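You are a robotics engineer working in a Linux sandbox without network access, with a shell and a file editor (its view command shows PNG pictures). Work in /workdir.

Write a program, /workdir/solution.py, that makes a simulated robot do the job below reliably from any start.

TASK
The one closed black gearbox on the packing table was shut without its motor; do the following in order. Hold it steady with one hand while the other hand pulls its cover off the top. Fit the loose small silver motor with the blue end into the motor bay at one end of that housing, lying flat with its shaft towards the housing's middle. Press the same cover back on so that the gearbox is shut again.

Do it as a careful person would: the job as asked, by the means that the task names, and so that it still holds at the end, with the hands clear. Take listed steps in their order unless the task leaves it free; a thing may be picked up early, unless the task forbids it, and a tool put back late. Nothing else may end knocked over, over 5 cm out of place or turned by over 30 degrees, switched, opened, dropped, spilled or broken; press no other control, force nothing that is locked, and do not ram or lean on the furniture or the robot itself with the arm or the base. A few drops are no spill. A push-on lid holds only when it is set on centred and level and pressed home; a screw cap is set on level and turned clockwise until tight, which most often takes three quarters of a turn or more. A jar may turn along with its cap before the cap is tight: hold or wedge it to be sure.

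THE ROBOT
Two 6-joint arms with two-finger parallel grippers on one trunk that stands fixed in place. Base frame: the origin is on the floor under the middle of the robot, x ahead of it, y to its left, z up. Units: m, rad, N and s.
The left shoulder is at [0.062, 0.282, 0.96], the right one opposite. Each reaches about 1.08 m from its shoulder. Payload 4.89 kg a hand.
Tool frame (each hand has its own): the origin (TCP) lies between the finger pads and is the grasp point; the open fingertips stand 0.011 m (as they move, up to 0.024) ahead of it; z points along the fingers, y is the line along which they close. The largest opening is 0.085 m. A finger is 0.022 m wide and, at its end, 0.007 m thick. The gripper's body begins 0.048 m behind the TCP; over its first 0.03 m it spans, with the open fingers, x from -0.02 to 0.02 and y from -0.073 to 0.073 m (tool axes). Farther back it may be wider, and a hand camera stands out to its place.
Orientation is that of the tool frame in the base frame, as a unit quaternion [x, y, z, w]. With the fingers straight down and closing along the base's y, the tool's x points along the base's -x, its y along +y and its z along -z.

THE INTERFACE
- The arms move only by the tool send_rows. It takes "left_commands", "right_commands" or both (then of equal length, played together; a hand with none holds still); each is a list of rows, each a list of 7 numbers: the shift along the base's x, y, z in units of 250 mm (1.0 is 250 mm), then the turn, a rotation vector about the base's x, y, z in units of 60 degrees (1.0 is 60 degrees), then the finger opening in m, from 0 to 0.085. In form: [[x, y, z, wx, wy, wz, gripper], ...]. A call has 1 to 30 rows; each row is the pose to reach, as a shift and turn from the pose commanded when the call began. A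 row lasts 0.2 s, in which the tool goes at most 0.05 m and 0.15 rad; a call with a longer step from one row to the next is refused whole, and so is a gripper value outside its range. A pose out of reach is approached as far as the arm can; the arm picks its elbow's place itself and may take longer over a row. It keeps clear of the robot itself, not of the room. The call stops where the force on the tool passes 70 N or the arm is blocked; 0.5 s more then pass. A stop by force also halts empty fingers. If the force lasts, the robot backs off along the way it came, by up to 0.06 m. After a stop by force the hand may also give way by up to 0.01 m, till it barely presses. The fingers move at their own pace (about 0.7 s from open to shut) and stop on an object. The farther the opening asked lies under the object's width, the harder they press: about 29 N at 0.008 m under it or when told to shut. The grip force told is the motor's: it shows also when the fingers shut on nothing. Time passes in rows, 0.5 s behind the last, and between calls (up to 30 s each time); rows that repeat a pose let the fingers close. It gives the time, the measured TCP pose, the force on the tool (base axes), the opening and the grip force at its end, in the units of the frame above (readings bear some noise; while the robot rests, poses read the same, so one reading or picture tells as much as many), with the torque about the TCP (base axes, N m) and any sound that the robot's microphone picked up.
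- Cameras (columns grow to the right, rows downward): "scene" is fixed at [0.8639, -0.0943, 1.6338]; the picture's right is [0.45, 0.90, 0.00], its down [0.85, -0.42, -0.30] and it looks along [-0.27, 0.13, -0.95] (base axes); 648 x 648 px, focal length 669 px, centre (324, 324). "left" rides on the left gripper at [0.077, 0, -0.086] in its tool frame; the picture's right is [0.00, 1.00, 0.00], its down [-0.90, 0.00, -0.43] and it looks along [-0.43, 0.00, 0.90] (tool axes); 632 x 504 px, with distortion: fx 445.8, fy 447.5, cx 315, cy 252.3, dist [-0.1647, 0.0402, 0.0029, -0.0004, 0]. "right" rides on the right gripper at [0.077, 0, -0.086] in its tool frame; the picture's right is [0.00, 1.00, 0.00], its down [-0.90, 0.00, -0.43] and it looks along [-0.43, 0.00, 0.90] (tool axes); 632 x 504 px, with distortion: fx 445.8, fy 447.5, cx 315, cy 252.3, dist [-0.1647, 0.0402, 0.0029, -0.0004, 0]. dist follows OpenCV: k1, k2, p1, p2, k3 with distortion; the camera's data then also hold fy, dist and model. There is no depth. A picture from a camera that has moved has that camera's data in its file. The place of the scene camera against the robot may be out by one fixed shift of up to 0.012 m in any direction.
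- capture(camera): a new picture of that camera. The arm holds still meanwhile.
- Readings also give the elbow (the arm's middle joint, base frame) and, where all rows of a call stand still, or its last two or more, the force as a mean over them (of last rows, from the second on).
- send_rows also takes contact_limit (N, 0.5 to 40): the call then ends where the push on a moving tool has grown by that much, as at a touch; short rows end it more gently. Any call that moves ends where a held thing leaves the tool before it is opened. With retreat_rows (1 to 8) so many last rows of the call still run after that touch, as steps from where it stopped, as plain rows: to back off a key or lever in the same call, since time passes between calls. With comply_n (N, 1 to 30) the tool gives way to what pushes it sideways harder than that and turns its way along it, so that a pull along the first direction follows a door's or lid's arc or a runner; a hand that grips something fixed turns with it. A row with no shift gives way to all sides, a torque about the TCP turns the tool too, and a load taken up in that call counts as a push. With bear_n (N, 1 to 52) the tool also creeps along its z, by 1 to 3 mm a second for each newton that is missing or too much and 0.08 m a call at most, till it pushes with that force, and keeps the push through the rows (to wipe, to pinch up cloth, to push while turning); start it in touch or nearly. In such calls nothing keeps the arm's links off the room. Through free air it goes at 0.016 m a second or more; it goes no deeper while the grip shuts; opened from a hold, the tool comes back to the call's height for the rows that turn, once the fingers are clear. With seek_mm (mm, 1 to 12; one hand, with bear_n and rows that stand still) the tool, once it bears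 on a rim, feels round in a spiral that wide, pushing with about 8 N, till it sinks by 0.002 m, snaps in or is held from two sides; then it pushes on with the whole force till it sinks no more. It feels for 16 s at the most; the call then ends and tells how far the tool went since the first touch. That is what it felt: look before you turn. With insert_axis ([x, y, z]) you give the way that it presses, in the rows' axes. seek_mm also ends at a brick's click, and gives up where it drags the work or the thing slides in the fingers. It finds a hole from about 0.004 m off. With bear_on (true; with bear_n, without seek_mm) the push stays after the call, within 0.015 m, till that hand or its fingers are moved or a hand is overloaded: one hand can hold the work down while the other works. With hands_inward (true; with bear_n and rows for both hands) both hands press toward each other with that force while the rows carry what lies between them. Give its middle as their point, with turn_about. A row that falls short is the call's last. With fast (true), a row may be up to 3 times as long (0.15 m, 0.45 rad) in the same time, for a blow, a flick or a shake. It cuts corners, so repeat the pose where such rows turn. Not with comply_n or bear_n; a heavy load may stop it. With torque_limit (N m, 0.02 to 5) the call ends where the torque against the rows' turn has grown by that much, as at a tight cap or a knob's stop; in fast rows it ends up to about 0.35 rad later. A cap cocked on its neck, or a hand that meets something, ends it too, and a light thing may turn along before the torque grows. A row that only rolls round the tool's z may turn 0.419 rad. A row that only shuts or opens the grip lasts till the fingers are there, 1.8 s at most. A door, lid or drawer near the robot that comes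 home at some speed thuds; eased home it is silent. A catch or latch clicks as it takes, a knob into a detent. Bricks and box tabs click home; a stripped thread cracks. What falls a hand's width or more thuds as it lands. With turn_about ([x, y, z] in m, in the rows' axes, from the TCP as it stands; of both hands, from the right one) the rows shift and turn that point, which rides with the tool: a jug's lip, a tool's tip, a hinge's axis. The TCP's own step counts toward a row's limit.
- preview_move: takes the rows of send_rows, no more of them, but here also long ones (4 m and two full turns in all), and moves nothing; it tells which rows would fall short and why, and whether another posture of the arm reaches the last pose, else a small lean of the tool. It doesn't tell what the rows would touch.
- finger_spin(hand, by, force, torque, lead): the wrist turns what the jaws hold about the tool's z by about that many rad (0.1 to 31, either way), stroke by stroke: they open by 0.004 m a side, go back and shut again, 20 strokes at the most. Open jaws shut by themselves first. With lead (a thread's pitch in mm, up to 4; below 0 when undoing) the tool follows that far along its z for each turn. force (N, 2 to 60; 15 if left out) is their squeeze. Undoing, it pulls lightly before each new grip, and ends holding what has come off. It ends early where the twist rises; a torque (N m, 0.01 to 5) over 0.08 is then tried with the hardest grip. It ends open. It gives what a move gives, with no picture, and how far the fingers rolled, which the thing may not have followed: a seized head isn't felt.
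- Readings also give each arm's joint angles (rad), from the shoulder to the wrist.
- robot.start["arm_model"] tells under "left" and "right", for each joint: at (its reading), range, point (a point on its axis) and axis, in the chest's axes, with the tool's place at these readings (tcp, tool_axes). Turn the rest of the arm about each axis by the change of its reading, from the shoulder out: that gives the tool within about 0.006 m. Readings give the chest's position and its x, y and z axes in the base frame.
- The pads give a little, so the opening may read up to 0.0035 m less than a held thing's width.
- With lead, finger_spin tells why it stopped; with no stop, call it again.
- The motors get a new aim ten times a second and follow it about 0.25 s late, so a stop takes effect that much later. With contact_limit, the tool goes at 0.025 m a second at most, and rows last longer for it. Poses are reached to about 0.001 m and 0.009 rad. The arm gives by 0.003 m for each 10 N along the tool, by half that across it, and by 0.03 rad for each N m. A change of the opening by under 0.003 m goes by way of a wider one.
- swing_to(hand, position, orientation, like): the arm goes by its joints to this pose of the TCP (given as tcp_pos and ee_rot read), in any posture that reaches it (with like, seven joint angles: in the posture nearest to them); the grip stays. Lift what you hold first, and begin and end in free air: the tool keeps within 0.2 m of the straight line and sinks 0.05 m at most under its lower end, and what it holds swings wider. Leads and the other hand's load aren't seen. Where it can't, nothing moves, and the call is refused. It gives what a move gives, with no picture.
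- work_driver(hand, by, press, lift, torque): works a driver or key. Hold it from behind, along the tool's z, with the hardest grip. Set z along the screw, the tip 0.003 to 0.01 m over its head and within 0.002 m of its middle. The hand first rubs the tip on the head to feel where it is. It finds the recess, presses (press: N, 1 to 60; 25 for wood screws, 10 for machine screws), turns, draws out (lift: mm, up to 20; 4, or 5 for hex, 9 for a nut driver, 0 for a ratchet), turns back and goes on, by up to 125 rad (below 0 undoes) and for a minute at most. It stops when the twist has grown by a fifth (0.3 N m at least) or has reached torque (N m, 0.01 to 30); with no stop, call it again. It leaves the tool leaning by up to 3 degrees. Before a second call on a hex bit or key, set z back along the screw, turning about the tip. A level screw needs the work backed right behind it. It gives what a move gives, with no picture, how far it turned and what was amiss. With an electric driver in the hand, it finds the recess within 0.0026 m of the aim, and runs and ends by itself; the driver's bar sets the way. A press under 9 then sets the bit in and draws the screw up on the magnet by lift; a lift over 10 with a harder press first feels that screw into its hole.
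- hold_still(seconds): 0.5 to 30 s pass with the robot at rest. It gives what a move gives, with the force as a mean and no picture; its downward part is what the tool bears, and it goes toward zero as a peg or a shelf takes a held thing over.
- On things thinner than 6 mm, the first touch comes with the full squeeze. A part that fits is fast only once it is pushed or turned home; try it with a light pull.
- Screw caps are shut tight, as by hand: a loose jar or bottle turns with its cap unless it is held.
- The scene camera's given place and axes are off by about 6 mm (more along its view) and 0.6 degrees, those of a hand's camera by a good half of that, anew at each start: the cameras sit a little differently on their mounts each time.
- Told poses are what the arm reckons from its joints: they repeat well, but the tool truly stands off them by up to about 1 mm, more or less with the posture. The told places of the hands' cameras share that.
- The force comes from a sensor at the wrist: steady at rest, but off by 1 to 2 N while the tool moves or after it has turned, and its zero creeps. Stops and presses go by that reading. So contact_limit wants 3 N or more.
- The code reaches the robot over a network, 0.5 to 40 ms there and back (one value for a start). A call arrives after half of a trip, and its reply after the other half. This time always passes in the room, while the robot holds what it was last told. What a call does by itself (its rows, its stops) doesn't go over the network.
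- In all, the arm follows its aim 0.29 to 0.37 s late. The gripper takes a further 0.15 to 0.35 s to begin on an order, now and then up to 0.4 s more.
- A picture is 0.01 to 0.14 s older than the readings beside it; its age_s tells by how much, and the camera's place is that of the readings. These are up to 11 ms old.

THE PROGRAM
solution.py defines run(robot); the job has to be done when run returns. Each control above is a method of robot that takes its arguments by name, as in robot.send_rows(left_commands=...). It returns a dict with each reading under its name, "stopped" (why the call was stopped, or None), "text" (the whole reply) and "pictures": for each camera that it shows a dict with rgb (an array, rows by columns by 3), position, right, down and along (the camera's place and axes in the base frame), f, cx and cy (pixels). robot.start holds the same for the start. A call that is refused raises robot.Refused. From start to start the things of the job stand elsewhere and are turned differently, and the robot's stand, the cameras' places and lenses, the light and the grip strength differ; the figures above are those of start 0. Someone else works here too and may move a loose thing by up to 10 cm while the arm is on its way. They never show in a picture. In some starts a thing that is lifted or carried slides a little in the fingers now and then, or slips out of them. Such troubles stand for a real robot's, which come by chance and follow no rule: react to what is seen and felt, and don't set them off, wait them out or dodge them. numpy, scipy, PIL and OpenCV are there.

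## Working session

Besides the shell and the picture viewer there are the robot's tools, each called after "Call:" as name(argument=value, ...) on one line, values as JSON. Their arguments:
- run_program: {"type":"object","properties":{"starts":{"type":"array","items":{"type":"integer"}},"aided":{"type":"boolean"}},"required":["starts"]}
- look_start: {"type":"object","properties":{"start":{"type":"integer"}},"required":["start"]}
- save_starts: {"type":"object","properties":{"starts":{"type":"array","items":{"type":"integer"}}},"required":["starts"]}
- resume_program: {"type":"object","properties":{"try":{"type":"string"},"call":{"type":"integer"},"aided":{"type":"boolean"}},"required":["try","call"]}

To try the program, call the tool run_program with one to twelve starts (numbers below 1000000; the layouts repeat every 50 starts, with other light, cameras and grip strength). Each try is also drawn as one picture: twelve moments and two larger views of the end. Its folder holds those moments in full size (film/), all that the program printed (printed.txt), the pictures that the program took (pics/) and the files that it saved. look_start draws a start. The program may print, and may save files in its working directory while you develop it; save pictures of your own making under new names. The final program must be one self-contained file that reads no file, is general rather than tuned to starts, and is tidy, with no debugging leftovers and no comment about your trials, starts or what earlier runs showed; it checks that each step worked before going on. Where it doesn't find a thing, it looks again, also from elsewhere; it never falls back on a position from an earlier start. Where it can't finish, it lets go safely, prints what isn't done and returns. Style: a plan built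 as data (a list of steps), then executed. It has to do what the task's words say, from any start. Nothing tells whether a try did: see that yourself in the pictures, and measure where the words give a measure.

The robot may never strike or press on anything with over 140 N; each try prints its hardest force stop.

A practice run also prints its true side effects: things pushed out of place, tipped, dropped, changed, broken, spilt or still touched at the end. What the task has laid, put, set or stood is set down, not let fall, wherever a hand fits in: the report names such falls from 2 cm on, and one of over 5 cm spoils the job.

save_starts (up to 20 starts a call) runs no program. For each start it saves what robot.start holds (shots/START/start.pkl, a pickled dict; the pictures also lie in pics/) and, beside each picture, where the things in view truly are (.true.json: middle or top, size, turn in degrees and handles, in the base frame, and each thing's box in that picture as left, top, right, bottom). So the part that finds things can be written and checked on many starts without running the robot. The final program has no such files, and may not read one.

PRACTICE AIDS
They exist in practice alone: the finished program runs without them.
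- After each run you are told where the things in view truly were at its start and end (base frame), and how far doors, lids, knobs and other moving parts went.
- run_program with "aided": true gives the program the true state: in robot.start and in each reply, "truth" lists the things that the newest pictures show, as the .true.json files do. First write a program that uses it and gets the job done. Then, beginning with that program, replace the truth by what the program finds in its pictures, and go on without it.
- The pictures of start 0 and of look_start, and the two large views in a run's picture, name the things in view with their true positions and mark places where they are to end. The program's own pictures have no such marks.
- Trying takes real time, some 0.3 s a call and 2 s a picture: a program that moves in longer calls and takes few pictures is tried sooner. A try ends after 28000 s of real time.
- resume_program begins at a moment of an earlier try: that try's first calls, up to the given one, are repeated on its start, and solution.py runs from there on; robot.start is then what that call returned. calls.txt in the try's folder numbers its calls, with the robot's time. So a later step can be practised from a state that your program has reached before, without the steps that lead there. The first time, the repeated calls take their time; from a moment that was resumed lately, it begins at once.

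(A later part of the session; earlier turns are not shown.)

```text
truly, parts that move: second left spares cabinet drawer slides from 0 (shut) to 125 (open) mm: 0 at the start, 0 to 0 on the way, 0 at the end; third left spares cabinet drawer slides from 0 (shut) to 125 (open) mm: 0 at the start, 0 to 0 on the way, 0 at the end; bottom left spares cabinet drawer slides from 0 (shut) to 125 (open) mm: 0 at the start, 0 to 0 on the way, 0 at the end; third second spares cabinet drawer slides from 0 (shut) to 125 (open) mm: 0 at the start, 0 to 0 on the way, 0 at the end; bottom second spares cabinet drawer slides from 0 (shut) to 125 (open) mm: 0 at the start, 0 to 0 on the way, 0 at the end; third third spares cabinet drawer slides from 0 (shut) to 125 (open) mm: 0 at the start, 0 to 0 on the way, 0 at the end; bottom third spares cabinet drawer slides from 0 (shut) to 125 (open) mm: 0 at the start, 0 to 0 on the way, 0 at the end; top left spares cabinet drawer slides from 0 (shut) to 125 (open) mm: 0 at the start, 0 to 0 on the way, 0 at the end

start 83: the program ran to its end; ended at 12 s after 14 calls; force stops 0; side effects: none; picture: runs/015_start83/film.png
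truly, at the start (base frame, m): closed gearbox middle [0.788, -0.151, 0.765], turned 45.0 degrees; toy motor middle [0.678, -0.134, 0.768], turned -116.0 degrees; motor bay top [0.76, -0.179, 0.762], turned 45.0 degrees; top left spares cabinet drawer middle [0.825, 0.183, 1.008], slid to 0.0 (shut 0.0, open 0.125); second left spares cabinet drawer middle [0.825, 0.183, 0.935], slid to 0.0 (shut 0.0, open 0.125); gearbox cover middle [0.788, -0.151, 0.776], turned 45.0 degrees; third left spares cabinet drawer middle [0.825, 0.183, 0.862], slid to 0.0 (shut 0.0, open 0.125); top second spares cabinet drawer middle [0.894, 0.114, 1.008], slid to 0.0 (shut 0.0, open 0.125); second second spares cabinet drawer middle [0.894, 0.114, 0.935], slid to 0.0 (shut 0.0, open 0.125); bottom left spares cabinet drawer middle [0.825, 0.183, 0.789], slid to 0.0 (shut 0.0, open 0.125); third second spares cabinet drawer middle [0.894, 0.114, 0.862], slid to 0.0 (shut 0.0, open 0.125); top third spares cabinet drawer middle [0.963, 0.046, 1.008], slid to 0.0 (shut 0.0, open 0.125); bottom second spares cabinet drawer middle [0.894, 0.114, 0.789], slid to 0.0 (shut 0.0, open 0.125); second third spares cabinet drawer middle [0.963, 0.046, 0.935], slid to 0.0 (shut 0.0, open 0.125)
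truly, at the end (base frame, m): closed gearbox middle [0.788, -0.151, 0.765], turned 45.0 degrees; toy motor middle [0.678, -0.134, 0.768], turned -116.0 degrees; motor bay top [0.76, -0.179, 0.762], turned 45.0 degrees; gearbox cover middle [0.788, -0.151, 0.776], turned 45.0 degrees; bottom second spares cabinet drawer middle [0.894, 0.114, 0.789], slid to 0.0 (shut 0.0, open 0.125); third second spares cabinet drawer middle [0.894, 0.114, 0.862], slid to 0.0 (shut 0.0, open 0.125); bottom third spares cabinet drawer middle [0.963, 0.046, 0.789], slid to 0.0 (shut 0.0, open 0.125); third third spares cabinet drawer middle [0.963, 0.046, 0.862], slid to 0.0 (shut 0.0, open 0.125); second second spares cabinet drawer middle [0.894, 0.114, 0.935], slid to 0.0 (shut 0.0, open 0.125); bottom left spares cabinet drawer middle [0.825, 0.183, 0.789], slid to 0.0 (shut 0.0, open 0.125); third left spares cabinet drawer middle [0.825, 0.183, 0.862], slid to 0.0 (shut 0.0, open 0.125); second third spares cabinet drawer middle [0.963, 0.046, 0.935], slid to 0.0 (shut 0.0, open 0.125); second left spares cabinet drawer middle [0.825, 0.183, 0.935], slid to 0.0 (shut 0.0, open 0.125); bottom right spares cabinet drawer middle [1.031, -0.023, 0.789], slid to 0.0 (shut 0.0, open 0.125); third right spares cabinet drawer middle [1.031, -0.023, 0.862], slid to 0.0 (shut 0.0, open 0.125); top second spares cabinet drawer middle [0.894, 0.114, 1.008], slid to 0.0 (shut 0.0, open 0.125)
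truly, parts that move: top left spares cabinet drawer slides from 0 (shut) to 125 (open) mm: 0 at the start, 0 to 0 on the way, 0 at the end; second left spares cabinet drawer slides from 0 (shut) to 125 (open) mm: 0 at the start, 0 to 0 on the way, 0 at the end; third left spares cabinet drawer slides from 0 (shut) to 125 (open) mm: 0 at the start, 0 to 0 on the way, 0 at the end; top second spares cabinet drawer slides from 0 (shut) to 125 (open) mm: 0 at the start, 0 to 0 on the way, 0 at the end; second second spares cabinet drawer slides from 0 (shut) to 125 (open) mm: 0 at the start, 0 to 0 on the way, 0 at the end; bottom left spares cabinet drawer slides from 0 (shut) to 125 (open) mm: 0 at the start, 0 to 0 on the way, 0 at the end; third second spares cabinet drawer slides from 0 (shut) to 125 (open) mm: 0 at the start, 0 to 0 on the way, 0 at the end; top third spares cabinet drawer slides from 0 (shut) to 125 (open) mm: 0 at the start, 0 to 0 on the way, 0 at the end

start 86: the program ran to its end; ended at 14 s after 14 calls; force stops 0; side effects: none; picture: runs/015_start86/film.png
truly, at the start (base frame, m): closed gearbox middle [0.698, 0.009, 0.765], turned 45.0 degrees; toy motor middle [0.555, 0.22, 0.768], turned -126.0 degrees; motor bay top [0.67, -0.018, 0.762], turned 45.0 degrees; gearbox cover middle [0.698, 0.009, 0.776], turned 45.0 degrees; second left spares cabinet drawer middle [0.861, 0.218, 0.935], slid to 0.0 (shut 0.0, open 0.125); third left spares cabinet drawer middle [0.861, 0.218, 0.862], slid to 0.0 (shut 0.0, open 0.125); bottom left spares cabinet drawer middle [0.861, 0.218, 0.789], slid to 0.0 (shut 0.0, open 0.125)
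truly, at the end (base frame, m): closed gearbox middle [0.698, 0.009, 0.765], turned 45.0 degrees; toy motor middle [0.555, 0.22, 0.768], turned -126.0 degrees; motor bay top [0.67, -0.018, 0.762], turned 45.0 degrees; gearbox cover middle [0.698, 0.009, 0.776], turned 45.0 degrees; bottom left spares cabinet drawer middle [0.861, 0.218, 0.789], slid to 0.0 (shut 0.0, open 0.125); third left spares cabinet drawer middle [0.861, 0.218, 0.862], slid to 0.0 (shut 0.0, open 0.125); second left spares cabinet drawer middle [0.861, 0.218, 0.935], slid to 0.0 (shut 0.0, open 0.125); top left spares cabinet drawer middle [0.861, 0.218, 1.008], slid to 0.0 (shut 0.0, open 0.125); bottom second spares cabinet drawer middle [0.929, 0.149, 0.789], slid to 0.0 (shut 0.0, open 0.125); third second spares cabinet drawer middle [0.929, 0.149, 0.862], slid to 0.0 (shut 0.0, open 0.125); second second spares cabinet drawer middle [0.929, 0.149, 0.935], slid to 0.0 (shut 0.0, open 0.125)
truly, parts that move: second left spares cabinet drawer slides from 0 (shut) to 125 (open) mm: 0 at the start, 0 to 0 on the way, 0 at the end; third left spares cabinet drawer slides from 0 (shut) to 125 (open) mm: 0 at the start, 0 to 0 on the way, 0 at the end; bottom left spares cabinet drawer slides from 0 (shut) to 125 (open) mm: 0 at the start, 0 to 0 on the way, 0 at the end; top left spares cabinet drawer slides from 0 (shut) to 125 (open) mm: 0 at the start, 0 to 0 on the way, 0 at the end; third second spares cabinet drawer slides from 0 (shut) to 125 (open) mm: 0 at the start, 0 to 0 on the way, 0 at the end; second second spares cabinet drawer slides from 0 (shut) to 125 (open) mm: 0 at the start, 0 to 0 on the way, 0 at the end; bottom second spares cabinet drawer slides from 0 (shut) to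 125 (open) mm: 0 at the start, 0 to 0 on the way, 0 at the end; third third spares cabinet drawer slides from 0 (shut) to 125 (open) mm: 0 at the start, 0 to 0 on the way, 0 at the end
```

```bash
cd /workdir; ls; ls dev; cat dev/base.py
```

```text
crop.py
dev
lay.py
pics
runs
shots
solution.py
start0
base.py
e1.py
e10.py
e11.py
e2.py
e3.py
e4.py
e5.py
e6.py
e7.py
e8.py
e9.py
kin.py
lib.py
mont.py
t.py
import numpy as np, cv2, pickle
from scipy.spatial.transform import Rotation as Rot, Slerp
np.set_printoptions(precision=4, suppress=True, linewidth=200)
UP=np.array([0,0,1.])
def unit(v): v=np.asarray(v,float); return v/np.linalg.norm(v)
def frame(z,y):
    z=unit(z); y=np.asarray(y,float); y=unit(y-z*(y@z)); return np.column_stack([np.cross(y,z),y,z])
def rv(v): return Rot.from_rotvec(v).as_matrix()
class Bot:
    def __init__(s,robot):
        s.r=robot; s.last=robot.start; s.cmd={}; s.grip={}; s.n=0
        for h in('left','right'):
            s.cmd[h]=s.pose(h); s.grip[h]=min(0.085,s.last[h+'_gripper_width'])
    def pose(s,h): return np.array(s.last[h+'_tcp_pos']),Rot.from_quat(s.last[h+'_ee_rot']).as_matrix()
    def take(s,r):
        s.last={**s.last,**r}; return r
    def show(s,h,tag=''):
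        l=s.last; p,R=s.pose(h)
        print(f"{tag} t={l['time']} {h} p={p} z={R[:,2]} F={l[h+'_ft_force']} T={l[h+'_torque']} w={l[h+'_gripper_width']} gf={l[h+'_grasp_force']} stop={l['stopped']}")
    def move(s,h,p=None,R=None,g=None,step=0.04,turn=0.12,hold=0,**kw):
        p0,R0=s.cmd[h]
        p=p0 if p is None else np.array(p,float); R=R0 if R is None else R
        if g is not None: s.grip[h]=g
        w=Rot.from_matrix(R@R0.T).as_rotvec()
        n=max(1,int(np.ceil(max(np.linalg.norm(p-p0)/step,np.linalg.norm(w)/turn)-1e-9)))
        ts=[i/n for i in range(1,n+1)]+[1]*hold
        t0=0
        for k in range(0,len(ts),30):
            ch=ts[k:k+30]
            rows=[list((p-p0)*(t-t0)/0.25)+list(w*(t-t0)/(np.pi/3))+[s.grip[h]] for t in ch]
            r=s.take(s.r.send_rows(**{h+'_commands':rows},**kw)); t0=ch[-1]
            if r['stopped']:
                s.cmd[h]=s.pose(h); return r
        s.cmd[h]=(p,R)
        if 'bear_n' in kw or 'comply_n' in kw: s.cmd[h]=s.pose(h)
        return r
    def swing(s,h,p,R,like=None):
        kw={} if like is None else {'like':list(like)}
        r=s.take(s.r.swing_to(hand=h,position=list(p),orientation=list(Rot.from_matrix(R).as_quat()),**kw)); s.cmd[h]=s.pose(h); return r
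    def cap(s,c,name=None):
        r=s.take(s.r.capture(camera=c)); pic=r['pictures'][c]
        if name: pickle.dump({'pic':pic,'read':{k:v for k,v in s.last.items() if k not in('pictures','arm_model')}},open(name+'.pkl','wb'))
        return pic
def truth(robot):
    t=robot.start['truth']
    return t
def tr(b,names=('closed gearbox','gearbox cover','toy motor')):
    print('   truth:',[(t['name'],t['centre'],t['yaw'],t['tilt']) for t in b.last.get('truth',[]) if t['name'] in names])
def snd(r):
    for l in r['text'].split('\n'):
        if not l.startswith(('time','left_','right_','chest','left joints','right joints')): print('   >>',l)
```

```bash
cd /workdir; cat dev/kin.py; cat dev/mont.py
```

```text
BASE=np.array([0.06,0.42,0.96]); L1,L2,D4,D5,D6=0.425,0.3922,0.1333,0.0997,0.242
LO=np.array([-2.967,-1.658,0.035,-1.152,-2.967,-3.054]); HI=np.array([2.967,1.955,2.862,4.765,2.967,3.054])
MIR=np.diag([1.,-1,1])
def fk(h,q):
    e=np.array([np.cos(q[0]),-np.sin(q[0]),0]); n=np.array([np.sin(q[0]),np.cos(q[0]),0])
    el=BASE+L1*(np.sin(q[1])*e+np.cos(q[1])*UP); w1=el+L2*(np.sin(q[1]+q[2])*e+np.cos(q[1]+q[2])*UP)
    ph=q[1]+q[2]-q[3]; a=np.cos(ph)*e-np.sin(ph)*UP; w2=w1-D4*n; w3=w2+D5*a
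    z=-n*np.cos(q[4])-np.cross(a,n)*np.sin(q[4]); x=-a*np.cos(q[5])+np.cross(z,a)*np.sin(q[5])
    pts=np.array([el,w1,w2,w3,w3+D6*z])
    if h=='right': pts=pts@MIR; z=MIR@z; x=MIR@x
    return pts[-1],np.column_stack([x,np.cross(z,x),z]),pts
def ik(h,p,R,flip=1):
    p=np.array(p,float); z=R[:,2]; x=R[:,0]
    if h=='right': p=MIR@p; z=MIR@z; x=MIR@x
    w=p-D6*z-BASE; d=np.hypot(w[0],w[1])
    q1=np.arctan2(-w[1],w[0])-np.arcsin(D4/d)
    e=np.array([np.cos(q1),-np.sin(q1),0]); n=np.array([np.sin(q1),np.cos(q1),0])
    a=flip*unit(np.cross(z,n)); q5=flip*np.arccos(np.clip(-z@n,-1,1))
    w=w-D5*a; r,hh=w@e,w[2]; c=(r*r+hh*hh-L1*L1-L2*L2)/(2*L1*L2)
    if abs(c)>1: return None
    q3=np.arccos(c); q2=np.arctan2(r,hh)-np.arctan2(L2*np.sin(q3),L1+L2*c)
    q4=q2+q3-np.arctan2(-a[2],a@e); q4=(q4-LO[3]+0.18)%(2*np.pi)+LO[3]-0.18
    return np.array([q1,q2,q3,q4,q5,np.arctan2(x@np.cross(z,a),-x@a)])
def joints(b,h): q=b.last[h+'_joint angles']; return np.array(q[:2]+q[3:])
def jmove(b,h,p,R,g=None,flip=1,hold=0):
    q0=joints(b,h); q1=ik(h,p,R,flip); p0,R0=b.cmd[h]
    if g is not None: b.grip[h]=g
    for n in range(1,200):
        P=[(p0,R0)]+[fk(h,q0+(q1-q0)*i/n)[:2] for i in range(1,n)]+[(np.array(p),R)]
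        if all(np.linalg.norm(c[0]-a[0])<0.04 and Rot.from_matrix(c[1]@a[1].T).magnitude()<0.13 for a,c in zip(P,P[1:])): break
    P=P[1:]+[P[-1]]*hold
    for k in range(0,len(P),20):
        p0,R0=b.cmd[h]
        rows=[list((a-p0)/0.25)+list(Rot.from_matrix(A@R0.T).as_rotvec()/(np.pi/3))+[b.grip[h]] for a,A in P[k:k+20]]
        r=b.take(b.r.send_rows(**{h+'_commands':rows})); b.cmd[h]=P[k:k+20][-1]
        if r['stopped']: b.cmd[h]=b.pose(h); print('STOP',r['stopped']); return r
    return r
class Cam:
    def __init__(s,pic):
        s.rgb=pic['rgb']; s.p=np.array(pic['position'],float); R=np.column_stack([pic['right'],pic['down'],pic['along']]); s.R=Rot.from_matrix(R).as_matrix()
        s.K=np.array([[pic['f'],0,pic['cx']],[0,pic.get('fy',pic['f']),pic['cy']],[0,0,1.]]); s.d=np.array(pic.get('dist',np.zeros(5)),float)
    def proj(s,P):
        c=(np.asarray(P,float)-s.p)@s.R; x=c[...,0]/c[...,2]; y=c[...,1]/c[...,2]; r=x*x+y*y; k1,k2,p1,p2,k3=s.d
        f=1+r*(k1+r*(k2+r*k3))
        return np.stack([s.K[0,0]*(x*f+2*p1*x*y+p2*(r+2*x*x))+s.K[0,2],s.K[1,1]*(y*f+p1*(r+2*y*y)+2*p2*x*y)+s.K[1,2]],-1)
    def ray(s,px):
        n=cv2.undistortPointsIter(np.array(px,float).reshape(-1,1,2),s.K,s.d,None,None,(3,30,1e-8)).reshape(-1,2)
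        return np.c_[n,np.ones(len(n))]@s.R.T
    def hit(s,px,z):
        d=s.ray(px); return s.p+d*((z-s.p[2])/d[:,2])[:,None]
def ortho(c,o,a,bb,xs,ys,res):
    X,Y=np.meshgrid(np.arange(xs[0],xs[1],res),np.arange(ys[0],ys[1],res))
    px=c.proj(o+X[...,None]*a+Y[...,None]*bb).astype(np.float32)
    return cv2.remap(c.rgb,px[...,0],px[...,1],cv2.INTER_CUBIC)
def LD(f): return Cam(pickle.load(open(f,'rb'))['pic'])
def grid(im,xs,ys,res,gam=0.5,top=255.):
    im=np.ascontiguousarray((255*np.clip(im[:,:,::-1]/top,0,1)**gam).astype(np.uint8))
    for x in range(int(np.ceil(xs[0]*1000)),int(xs[1]*1000)+1):
        i=int(round((x/1000-xs[0])/res)); cv2.line(im,(i,0),(i,14 if x%5==0 else 6),(0,255,255),1)
        if x%10==0: cv2.putText(im,str(x),(i-8,28),0,.45,(0,255,255),1)
    for y in range(int(np.ceil(ys[0]*1000)),int(ys[1]*1000)+1):
        i=int(round((y/1000-ys[0])/res)); cv2.line(im,(0,i),(14 if y%5==0 else 6,i),(0,255,255),1)
        if y%10==0: cv2.putText(im,str(y),(16,i+4),0,.45,(0,255,255),1)
    return im
import sys,pickle,cv2,numpy as np
# usage: mont.py out gamma cols scale files...
out,gam,cols,sc=sys.argv[1],float(sys.argv[2]),int(sys.argv[3]),float(sys.argv[4]);T=[]
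for f in sys.argv[5:]:
    im=pickle.load(open(f,'rb'))['pic']['rgb'][:,:,::-1] if f.endswith('pkl') else cv2.imread(f)
    im=(255*(im/255.)**gam).astype(np.uint8)
    im=cv2.resize(im,None,fx=sc,fy=sc,interpolation=cv2.INTER_AREA if sc<1 else cv2.INTER_CUBIC)
    cv2.putText(im,f.split('/')[-1][:-4],(4,14),0,.5,(0,255,255),1);T.append(im)
H=max(t.shape[0] for t in T);W=max(t.shape[1] for t in T)
T=[cv2.copyMakeBorder(t,0,H-t.shape[0],0,W-t.shape[1],0) for t in T]
while len(T)%cols:T.append(T[0]*0)
cv2.imwrite(out,np.vstack([np.hstack(T[i:i+cols]) for i in range(0,len(T),cols)]))
```

```bash
cd /workdir; cat dev/e6.py; echo -------; cat dev/e7.py; echo ------; cat dev/e9.py; echo -----; cat dev/e10.py; echo ----; cat dev/e11.py
```

```text
def run(robot):
    b=Bot(robot)
    T={t['name']:t for t in robot.start['truth']}
    G=np.array(T['closed gearbox']['centre']); G[2]=0.76; u=unit([1,1,0]); v=unit([-1,1,0]); VL=-0.15
    M=np.array(T['toy motor']['centre']); M[2]=0.76; a=np.radians(T['toy motor']['yaw']); m=np.array([np.cos(a),np.sin(a),0])
    end=u*0.585+v*(VL+0.037)+UP*0.76
    RV=frame(-v,u); Tv=end-v*(0.032-0.0237)+UP*(0.009-0.011)
    def qs(p,R):
        q=ik('left',p,R,-1)
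        if abs(q[1]+q[2]-q[3]-np.pi/2)>1: q=ik('left',p,R,1)
        return q
    print(RV[:,0],qs(Tv,RV),qs(Tv+v*0.05,RV))
    R0=rv(UP*0.5)@RV; P0=Tv+v*0.05+UP*0.10+u*0.05; q=qs(P0,R0); print(q)
    r=b.swing('left',P0,R0,np.insert(q,2,0)); snd(r); print(joints(b,'left'))
    b.move('left',Tv+v*0.05+UP*0.1,RV,g=0.045); b.show('left'); print(joints(b,'left'))
    b.move('left',Tv+v*0.05,RV,hold=2); b.show('left'); print(joints(b,'left')); b.cap('left','v0')
    RR=frame(-UP,v)
    jmove(b,'right',G+UP*0.1,RR,g=0.05)
    b.move('right',G+UP*0.0267,step=0.02,hold=2); b.cap('right','r0'); b.move('right',g=0,hold=2); b.show('right','grip')
    b.move('right',G+UP*0.0467,step=0.01)
    RR=frame(-UP,-u); C=end-v*0.057
    r=b.move('right',C+UP*0.0467,RR,step=0.03); snd(r); b.move('right',C+UP*0.0267,step=0.01,hold=2); b.show('right'); b.cap('right','r1'); b.cap('left','v1'); tr(b)
    r=b.move('left',Tv,step=0.01,hold=2,contact_limit=6); snd(r); b.show('left'); print(joints(b,'left'))
    b.move('left',g=0,hold=2); b.show('left'); print(joints(b,'left')); b.cap('left','v2')
    b.move('right',g=0.045,hold=2)
    P=end-v*0.02+UP*(0.0237+0.0125)
    b.move('right',C+UP*0.05); b.move('right',P+UP*0.015); b.move('right',P,hold=2); b.cap('right','r2'); b.move('right',g=0,hold=2); b.show('right')
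    for i in range(1,6):
        r=b.move('right',P+UP*0.004*i,step=0.002); l=b.last; print(i,l['left_tcp_pos'],l['left_ft_force'],l['left_gripper_width'],'R',l['right_tcp_pos'][2],l['right_ft_force'],l['right_gripper_width']); snd(r)
    print(joints(b,'left')); b.cap('right','r3'); b.cap('left','v3'); tr(b)
    K=P-v*0.03+u*0.065
    b.move('right',K+UP*0.02); b.move('right',K-UP*0.006,step=0.01,hold=1); r=b.move('right',K-UP*0.015,step=0.001,contact_limit=4); b.show('right','park')
    b.move('right',g=0.045,hold=2); b.cap('right','r4'); b.move('right',K+UP*0.03); tr(b)
    RM=frame(-UP,np.cross(UP,m))
    jmove(b,'right',M+UP*0.06,RM,g=0.035); b.move('right',M+UP*(0.0238+0.0055)-m*0.002,step=0.02,hold=2); b.cap('right','m0'); b.move('right',g=0,hold=2); b.show('right','motor'); b.cap('right','m1'); tr(b)
    b.move('right',b.cmd['right'][0]+UP*0.02,step=0.01)
    B=end-v*(0.096+0.002+0.0005)
    jmove(b,'right',B+UP*(0.0238+0.0255),RR); b.move('right',B+UP*(0.0238+0.015),step=0.005,hold=2); b.cap('right','m2'); b.cap('left','v4'); tr(b)
    r=b.move('right',B+UP*(0.0238+0.005),step=0.001,contact_limit=4); b.show('right','seat'); snd(r); b.cap('right','m3'); b.cap('left','v5'); tr(b)
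-------
def press(b,P,top,n,tag):
    for i in range(n):
        r=b.move('right',P+UP*(top-0.001*i),hold=1); l=b.last; print(tag,'%.4f'%(top-0.001*i),'%.4f'%(l['right_tcp_pos'][2]-0.76),l['right_ft_force'],l['left_ft_force']); snd(r)
def run(robot):
    b=Bot(robot); b.grip={'left':0,'right':0}
    u=unit([1,1,0]); v=unit([-1,1,0]); VL=-0.15; end=u*0.585+v*(VL+0.037)+UP*0.76
    RR=frame(-UP,-u); p=b.cmd['right'][0]
    r=b.move('right',p+UP*0.0005,RR,g=0.03,hold=2); snd(r); b.cap('right','a0'); tr(b)
    b.move('right',p+UP*0.015); b.move('right',g=0.004,hold=2)
    B=end-v*0.0985
    press(b,B,0.043,9,'motor'); b.cap('right','a1'); tr(b)
    b.move('right',B+UP*0.07,g=0.05); b.cap('right','a2'); tr(b)
    K=end-v*0.087+u*0.065
    b.move('right',K+UP*0.06); b.move('right',K+UP*(0.0237+0.0015),step=0.01,hold=2); b.cap('right','c0'); b.move('right',g=0,hold=2); b.cap('right','c1')
    b.move('right',K+UP*0.05,step=0.01); C=end-v*0.057
    b.move('right',C+UP*0.05); b.move('right',C+UP*0.042,step=0.01,hold=1); b.cap('right','c2'); tr(b)
    press(b,C,0.040,14,'cover'); b.cap('right','c3'); tr(b)
------
def run(robot):
    b=Bot(robot); b.grip={'left':0,'right':0}
    u=unit([1,1,0]); v=unit([-1,1,0]); VL=-0.15; end=u*0.585+v*(VL+0.037)+UP*0.76
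    RR=frame(-UP,-u); B=end-v*0.0985
    b.move('right',B+UP*0.043,RR,step=0.005,hold=1)
    for off in np.arange(0,8.1,0.5):
        b.move('right',B+v*off/1000+UP*0.0365,step=0.003,hold=2); l=b.last
        print(off,'real %.2f'%((l['right_tcp_pos']-B)@v*1000),'z %.4f'%l['right_tcp_pos'][2],'Fv %.1f Fz %.1f'%(l['right_ft_force']@v,l['right_ft_force'][2]),'L %.1f'%(l['left_ft_force']@v))
    b.cap('right','a'); tr(b)
    b.move('right',B+v*0.002+UP*0.0365,hold=2); print('real %.2f'%((b.last['right_tcp_pos']-B)@v*1000))
    r=b.move('right',g=0.03,hold=2); snd(r); b.cap('right','b'); tr(b)
-----
def run(robot):
    b=Bot(robot); b.grip={'left':0,'right':0}
    u=unit([1,1,0]); v=unit([-1,1,0]); VL=-0.15; end=u*0.585+v*(VL+0.037)+UP*0.76
    RR=frame(-UP,-u); C=end-v*0.057
    def trial(du,dv,yaw):
        P=C+u*du/1000+v*dv/1000; R=rv(UP*np.radians(yaw))@RR
        b.move('right',P+UP*0.043,R,hold=2); l=b.last; real=(l['right_tcp_pos']-C)@u*1000,(l['right_tcp_pos']-C)@v*1000
        r=b.move('right',P+UP*0.030,step=0.002,hold=2); l=b.last
        print((du,dv,yaw),'real %.1f %.1f'%real,'z %.4f'%l['right_tcp_pos'][2],l['right_ft_force'],'snap' in r['text']); tr(b,('gearbox cover',)) if 0 else None
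        if 'snap' in r['text']:
            b.move('right',P+UP*0.0367,g=0.045,hold=2); b.move('right',C+UP*0.05,RR); Q=end-v*0.02+UP*0.0362
            b.move('right',Q+UP*0.015); b.move('right',Q,hold=1); b.move('right',g=0,hold=2); r=b.move('right',Q+UP*0.018,step=0.002); snd(r)
            b.move('right',Q+UP*0.0005,step=0.003,hold=1); b.move('right',g=0.045,hold=2); b.move('right',Q+UP*0.015); b.move('right',C+UP*0.05); b.move('right',C+UP*0.0375,hold=1); b.move('right',g=0,hold=2)
            b.move('right',C+UP*0.043); return True
        b.move('right',P+UP*0.043)
    for series in ([(0,d,0) for d in (4,3,2,1,0)],[(0,-d,0) for d in (4,3,2,1,0)],[(d,0,0) for d in (3,2,1,0)],[(0,0,d) for d in (4,3,2,1,0)]):
        for t in series:
            if trial(*t): break
----
def RR(psi,th=0):
    h=np.array([np.cos(psi),np.sin(psi),0]); return frame(h*np.sin(th)-UP*np.cos(th),np.cross(UP,h))
def run(robot):
    b=Bot(robot)
    T={t['name']:t for t in robot.start['truth']}; pickle.dump(T,open('truth.pkl','wb'))
    b.move('left',[0.52,0.22,1.15],RR(0)); b.move('right',[0.64,-0.24,1.15],RR(0.5))
    b.cap('left','sl'); b.cap('right','sr')
    G=np.array(T['closed gearbox']['centre']); G[2]=0.76; u=unit([1,1,0])
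    b.move('left',[0.45,0.4,1.15])
    R=RR(np.pi/4,0.3 if np.hypot(G[0]-.06,G[1]+.42)>0.87 else 0)
    b.move('right',G+UP*0.03-R[:,2]*0.10,R,hold=1); b.cap('right','g1')
    b.move('right',G+UP*0.03-R[:,2]*0.03,R,g=0.05,hold=1); b.cap('right','g2')
    M=np.array(T['toy motor']['centre']); M[2]=0.76; R=RR(np.pi/4,0.5 if M@u>0.53 else 0)
    b.move('right',G+UP*0.12-u*0.05,R); b.move('right',M+UP*0.03-R[:,2]*0.09,R,hold=1); b.cap('right','m1')
    if np.hypot(M[0]-.06,M[1]+.42)<1.0: b.move('right',M+UP*0.03-R[:,2]*0.03,R,hold=1); b.cap('right','m2')
```

```bash
cd /workdir; python3 dev/mont.py pics/a.png 0.8 4 0.62 $(for s in 0 8 11 15 21 28; do echo runs/015_start$s/sl.pkl runs/015_start$s/sr.pkl; done); python3 dev/mont.py pics/b.png 0.7 4 0.62 $(for s in 0 11 32; do echo runs/015_start$s/g1.pkl runs/015_start$s/g2.pkl runs/015_start$s/m1.pkl runs/015_start$s/m2.pkl; done)
```

```text
(no output)
```

View /workdir/pics/a.png

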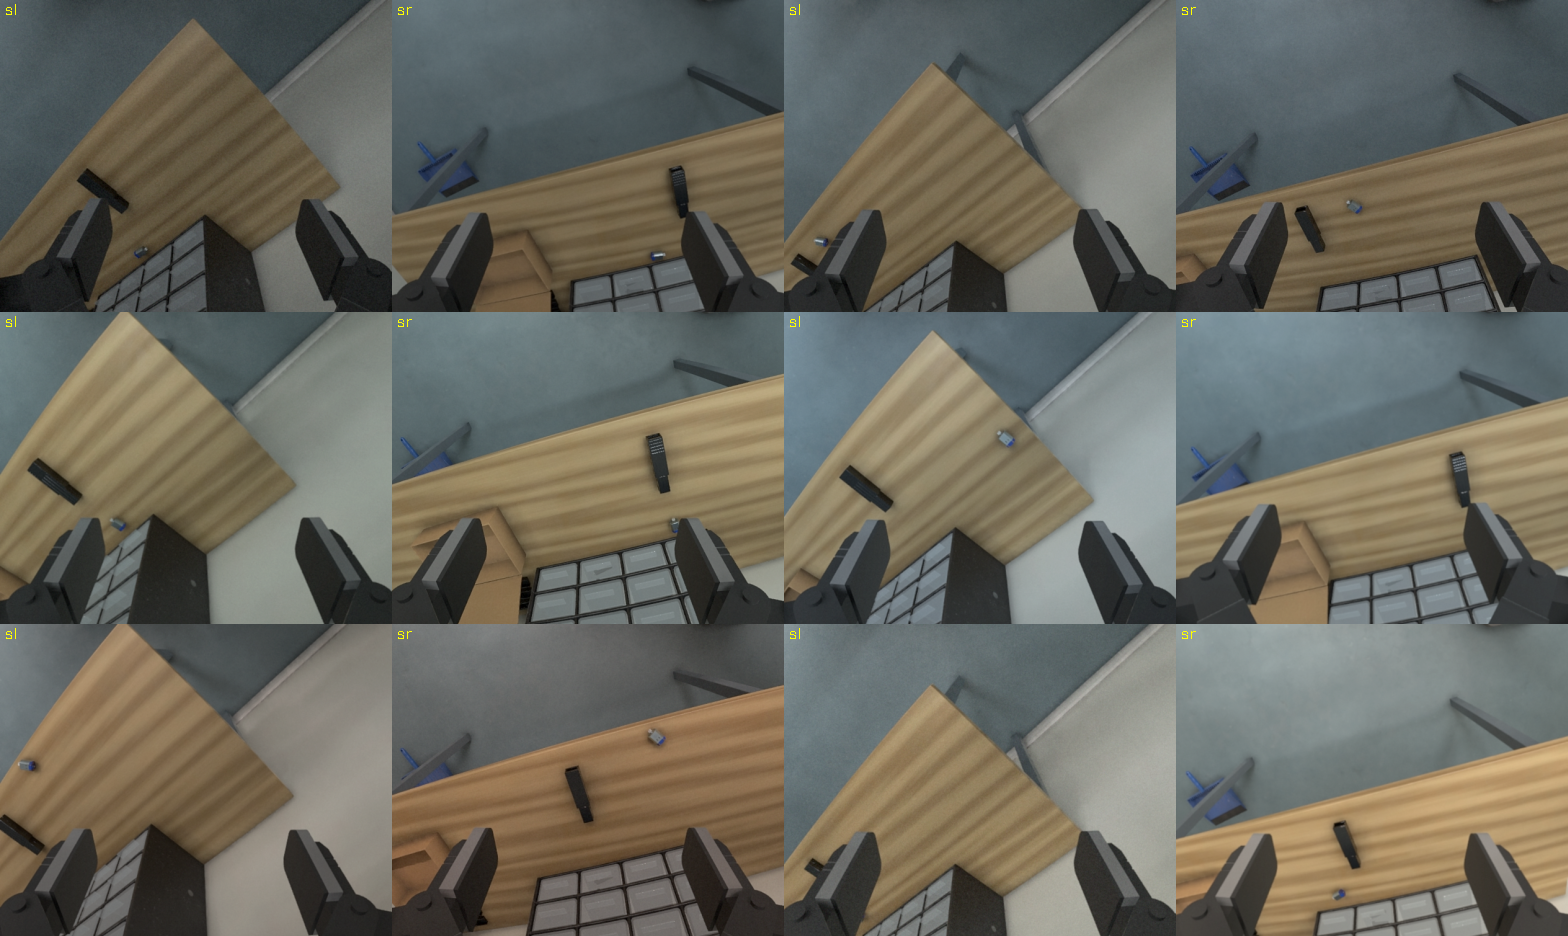

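View /workdir/pics/b.png

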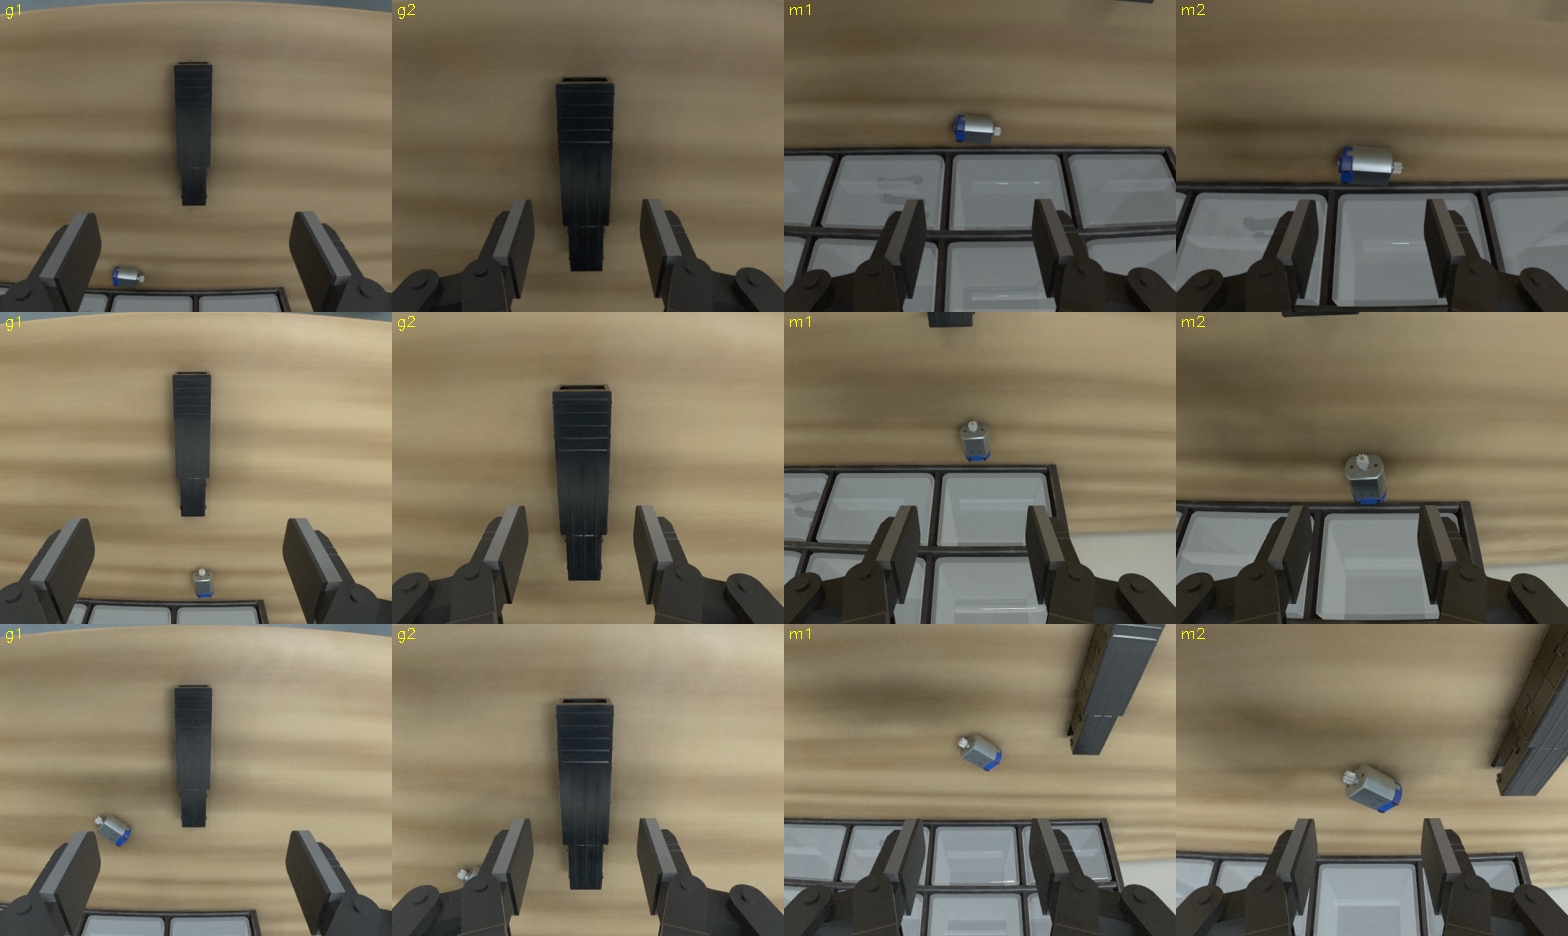

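```bash
cd /workdir; ls runs/01[0-3]_start29/*.pkl | tr '\n' ' '; python3 dev/mont.py pics/a.png 0.6 3 0.82 runs/010_start29/r1.pkl runs/010_start29/r3.pkl runs/010_start29/m1.pkl runs/010_start29/m2.pkl runs/011_start29/c0.pkl runs/011_start29/a2.pkl
```

```text
runs/010_start29/m0.pkl runs/010_start29/m1.pkl runs/010_start29/m2.pkl runs/010_start29/m3.pkl runs/010_start29/r0.pkl runs/010_start29/r1.pkl runs/010_start29/r2.pkl runs/010_start29/r3.pkl runs/010_start29/r4.pkl runs/010_start29/v0.pkl runs/010_start29/v1.pkl runs/010_start29/v2.pkl runs/010_start29/v3.pkl runs/010_start29/v4.pkl runs/010_start29/v5.pkl runs/011_start29/a0.pkl runs/011_start29/a1.pkl runs/011_start29/a2.pkl runs/011_start29/c0.pkl runs/011_start29/c1.pkl runs/011_start29/c2.pkl runs/011_start29/c3.pkl runs/012_start29/a05.pkl runs/012_start29/a10.pkl runs/012_start29/a15.pkl runs/012_start29/a20.pkl runs/012_start29/a25.pkl runs/012_start29/a30.pkl runs/012_start29/a35.pkl runs/012_start29/a40.pkl runs/012_start29/a50.pkl runs/013_start29/a.pkl runs/013_start29/b.pkl 
```

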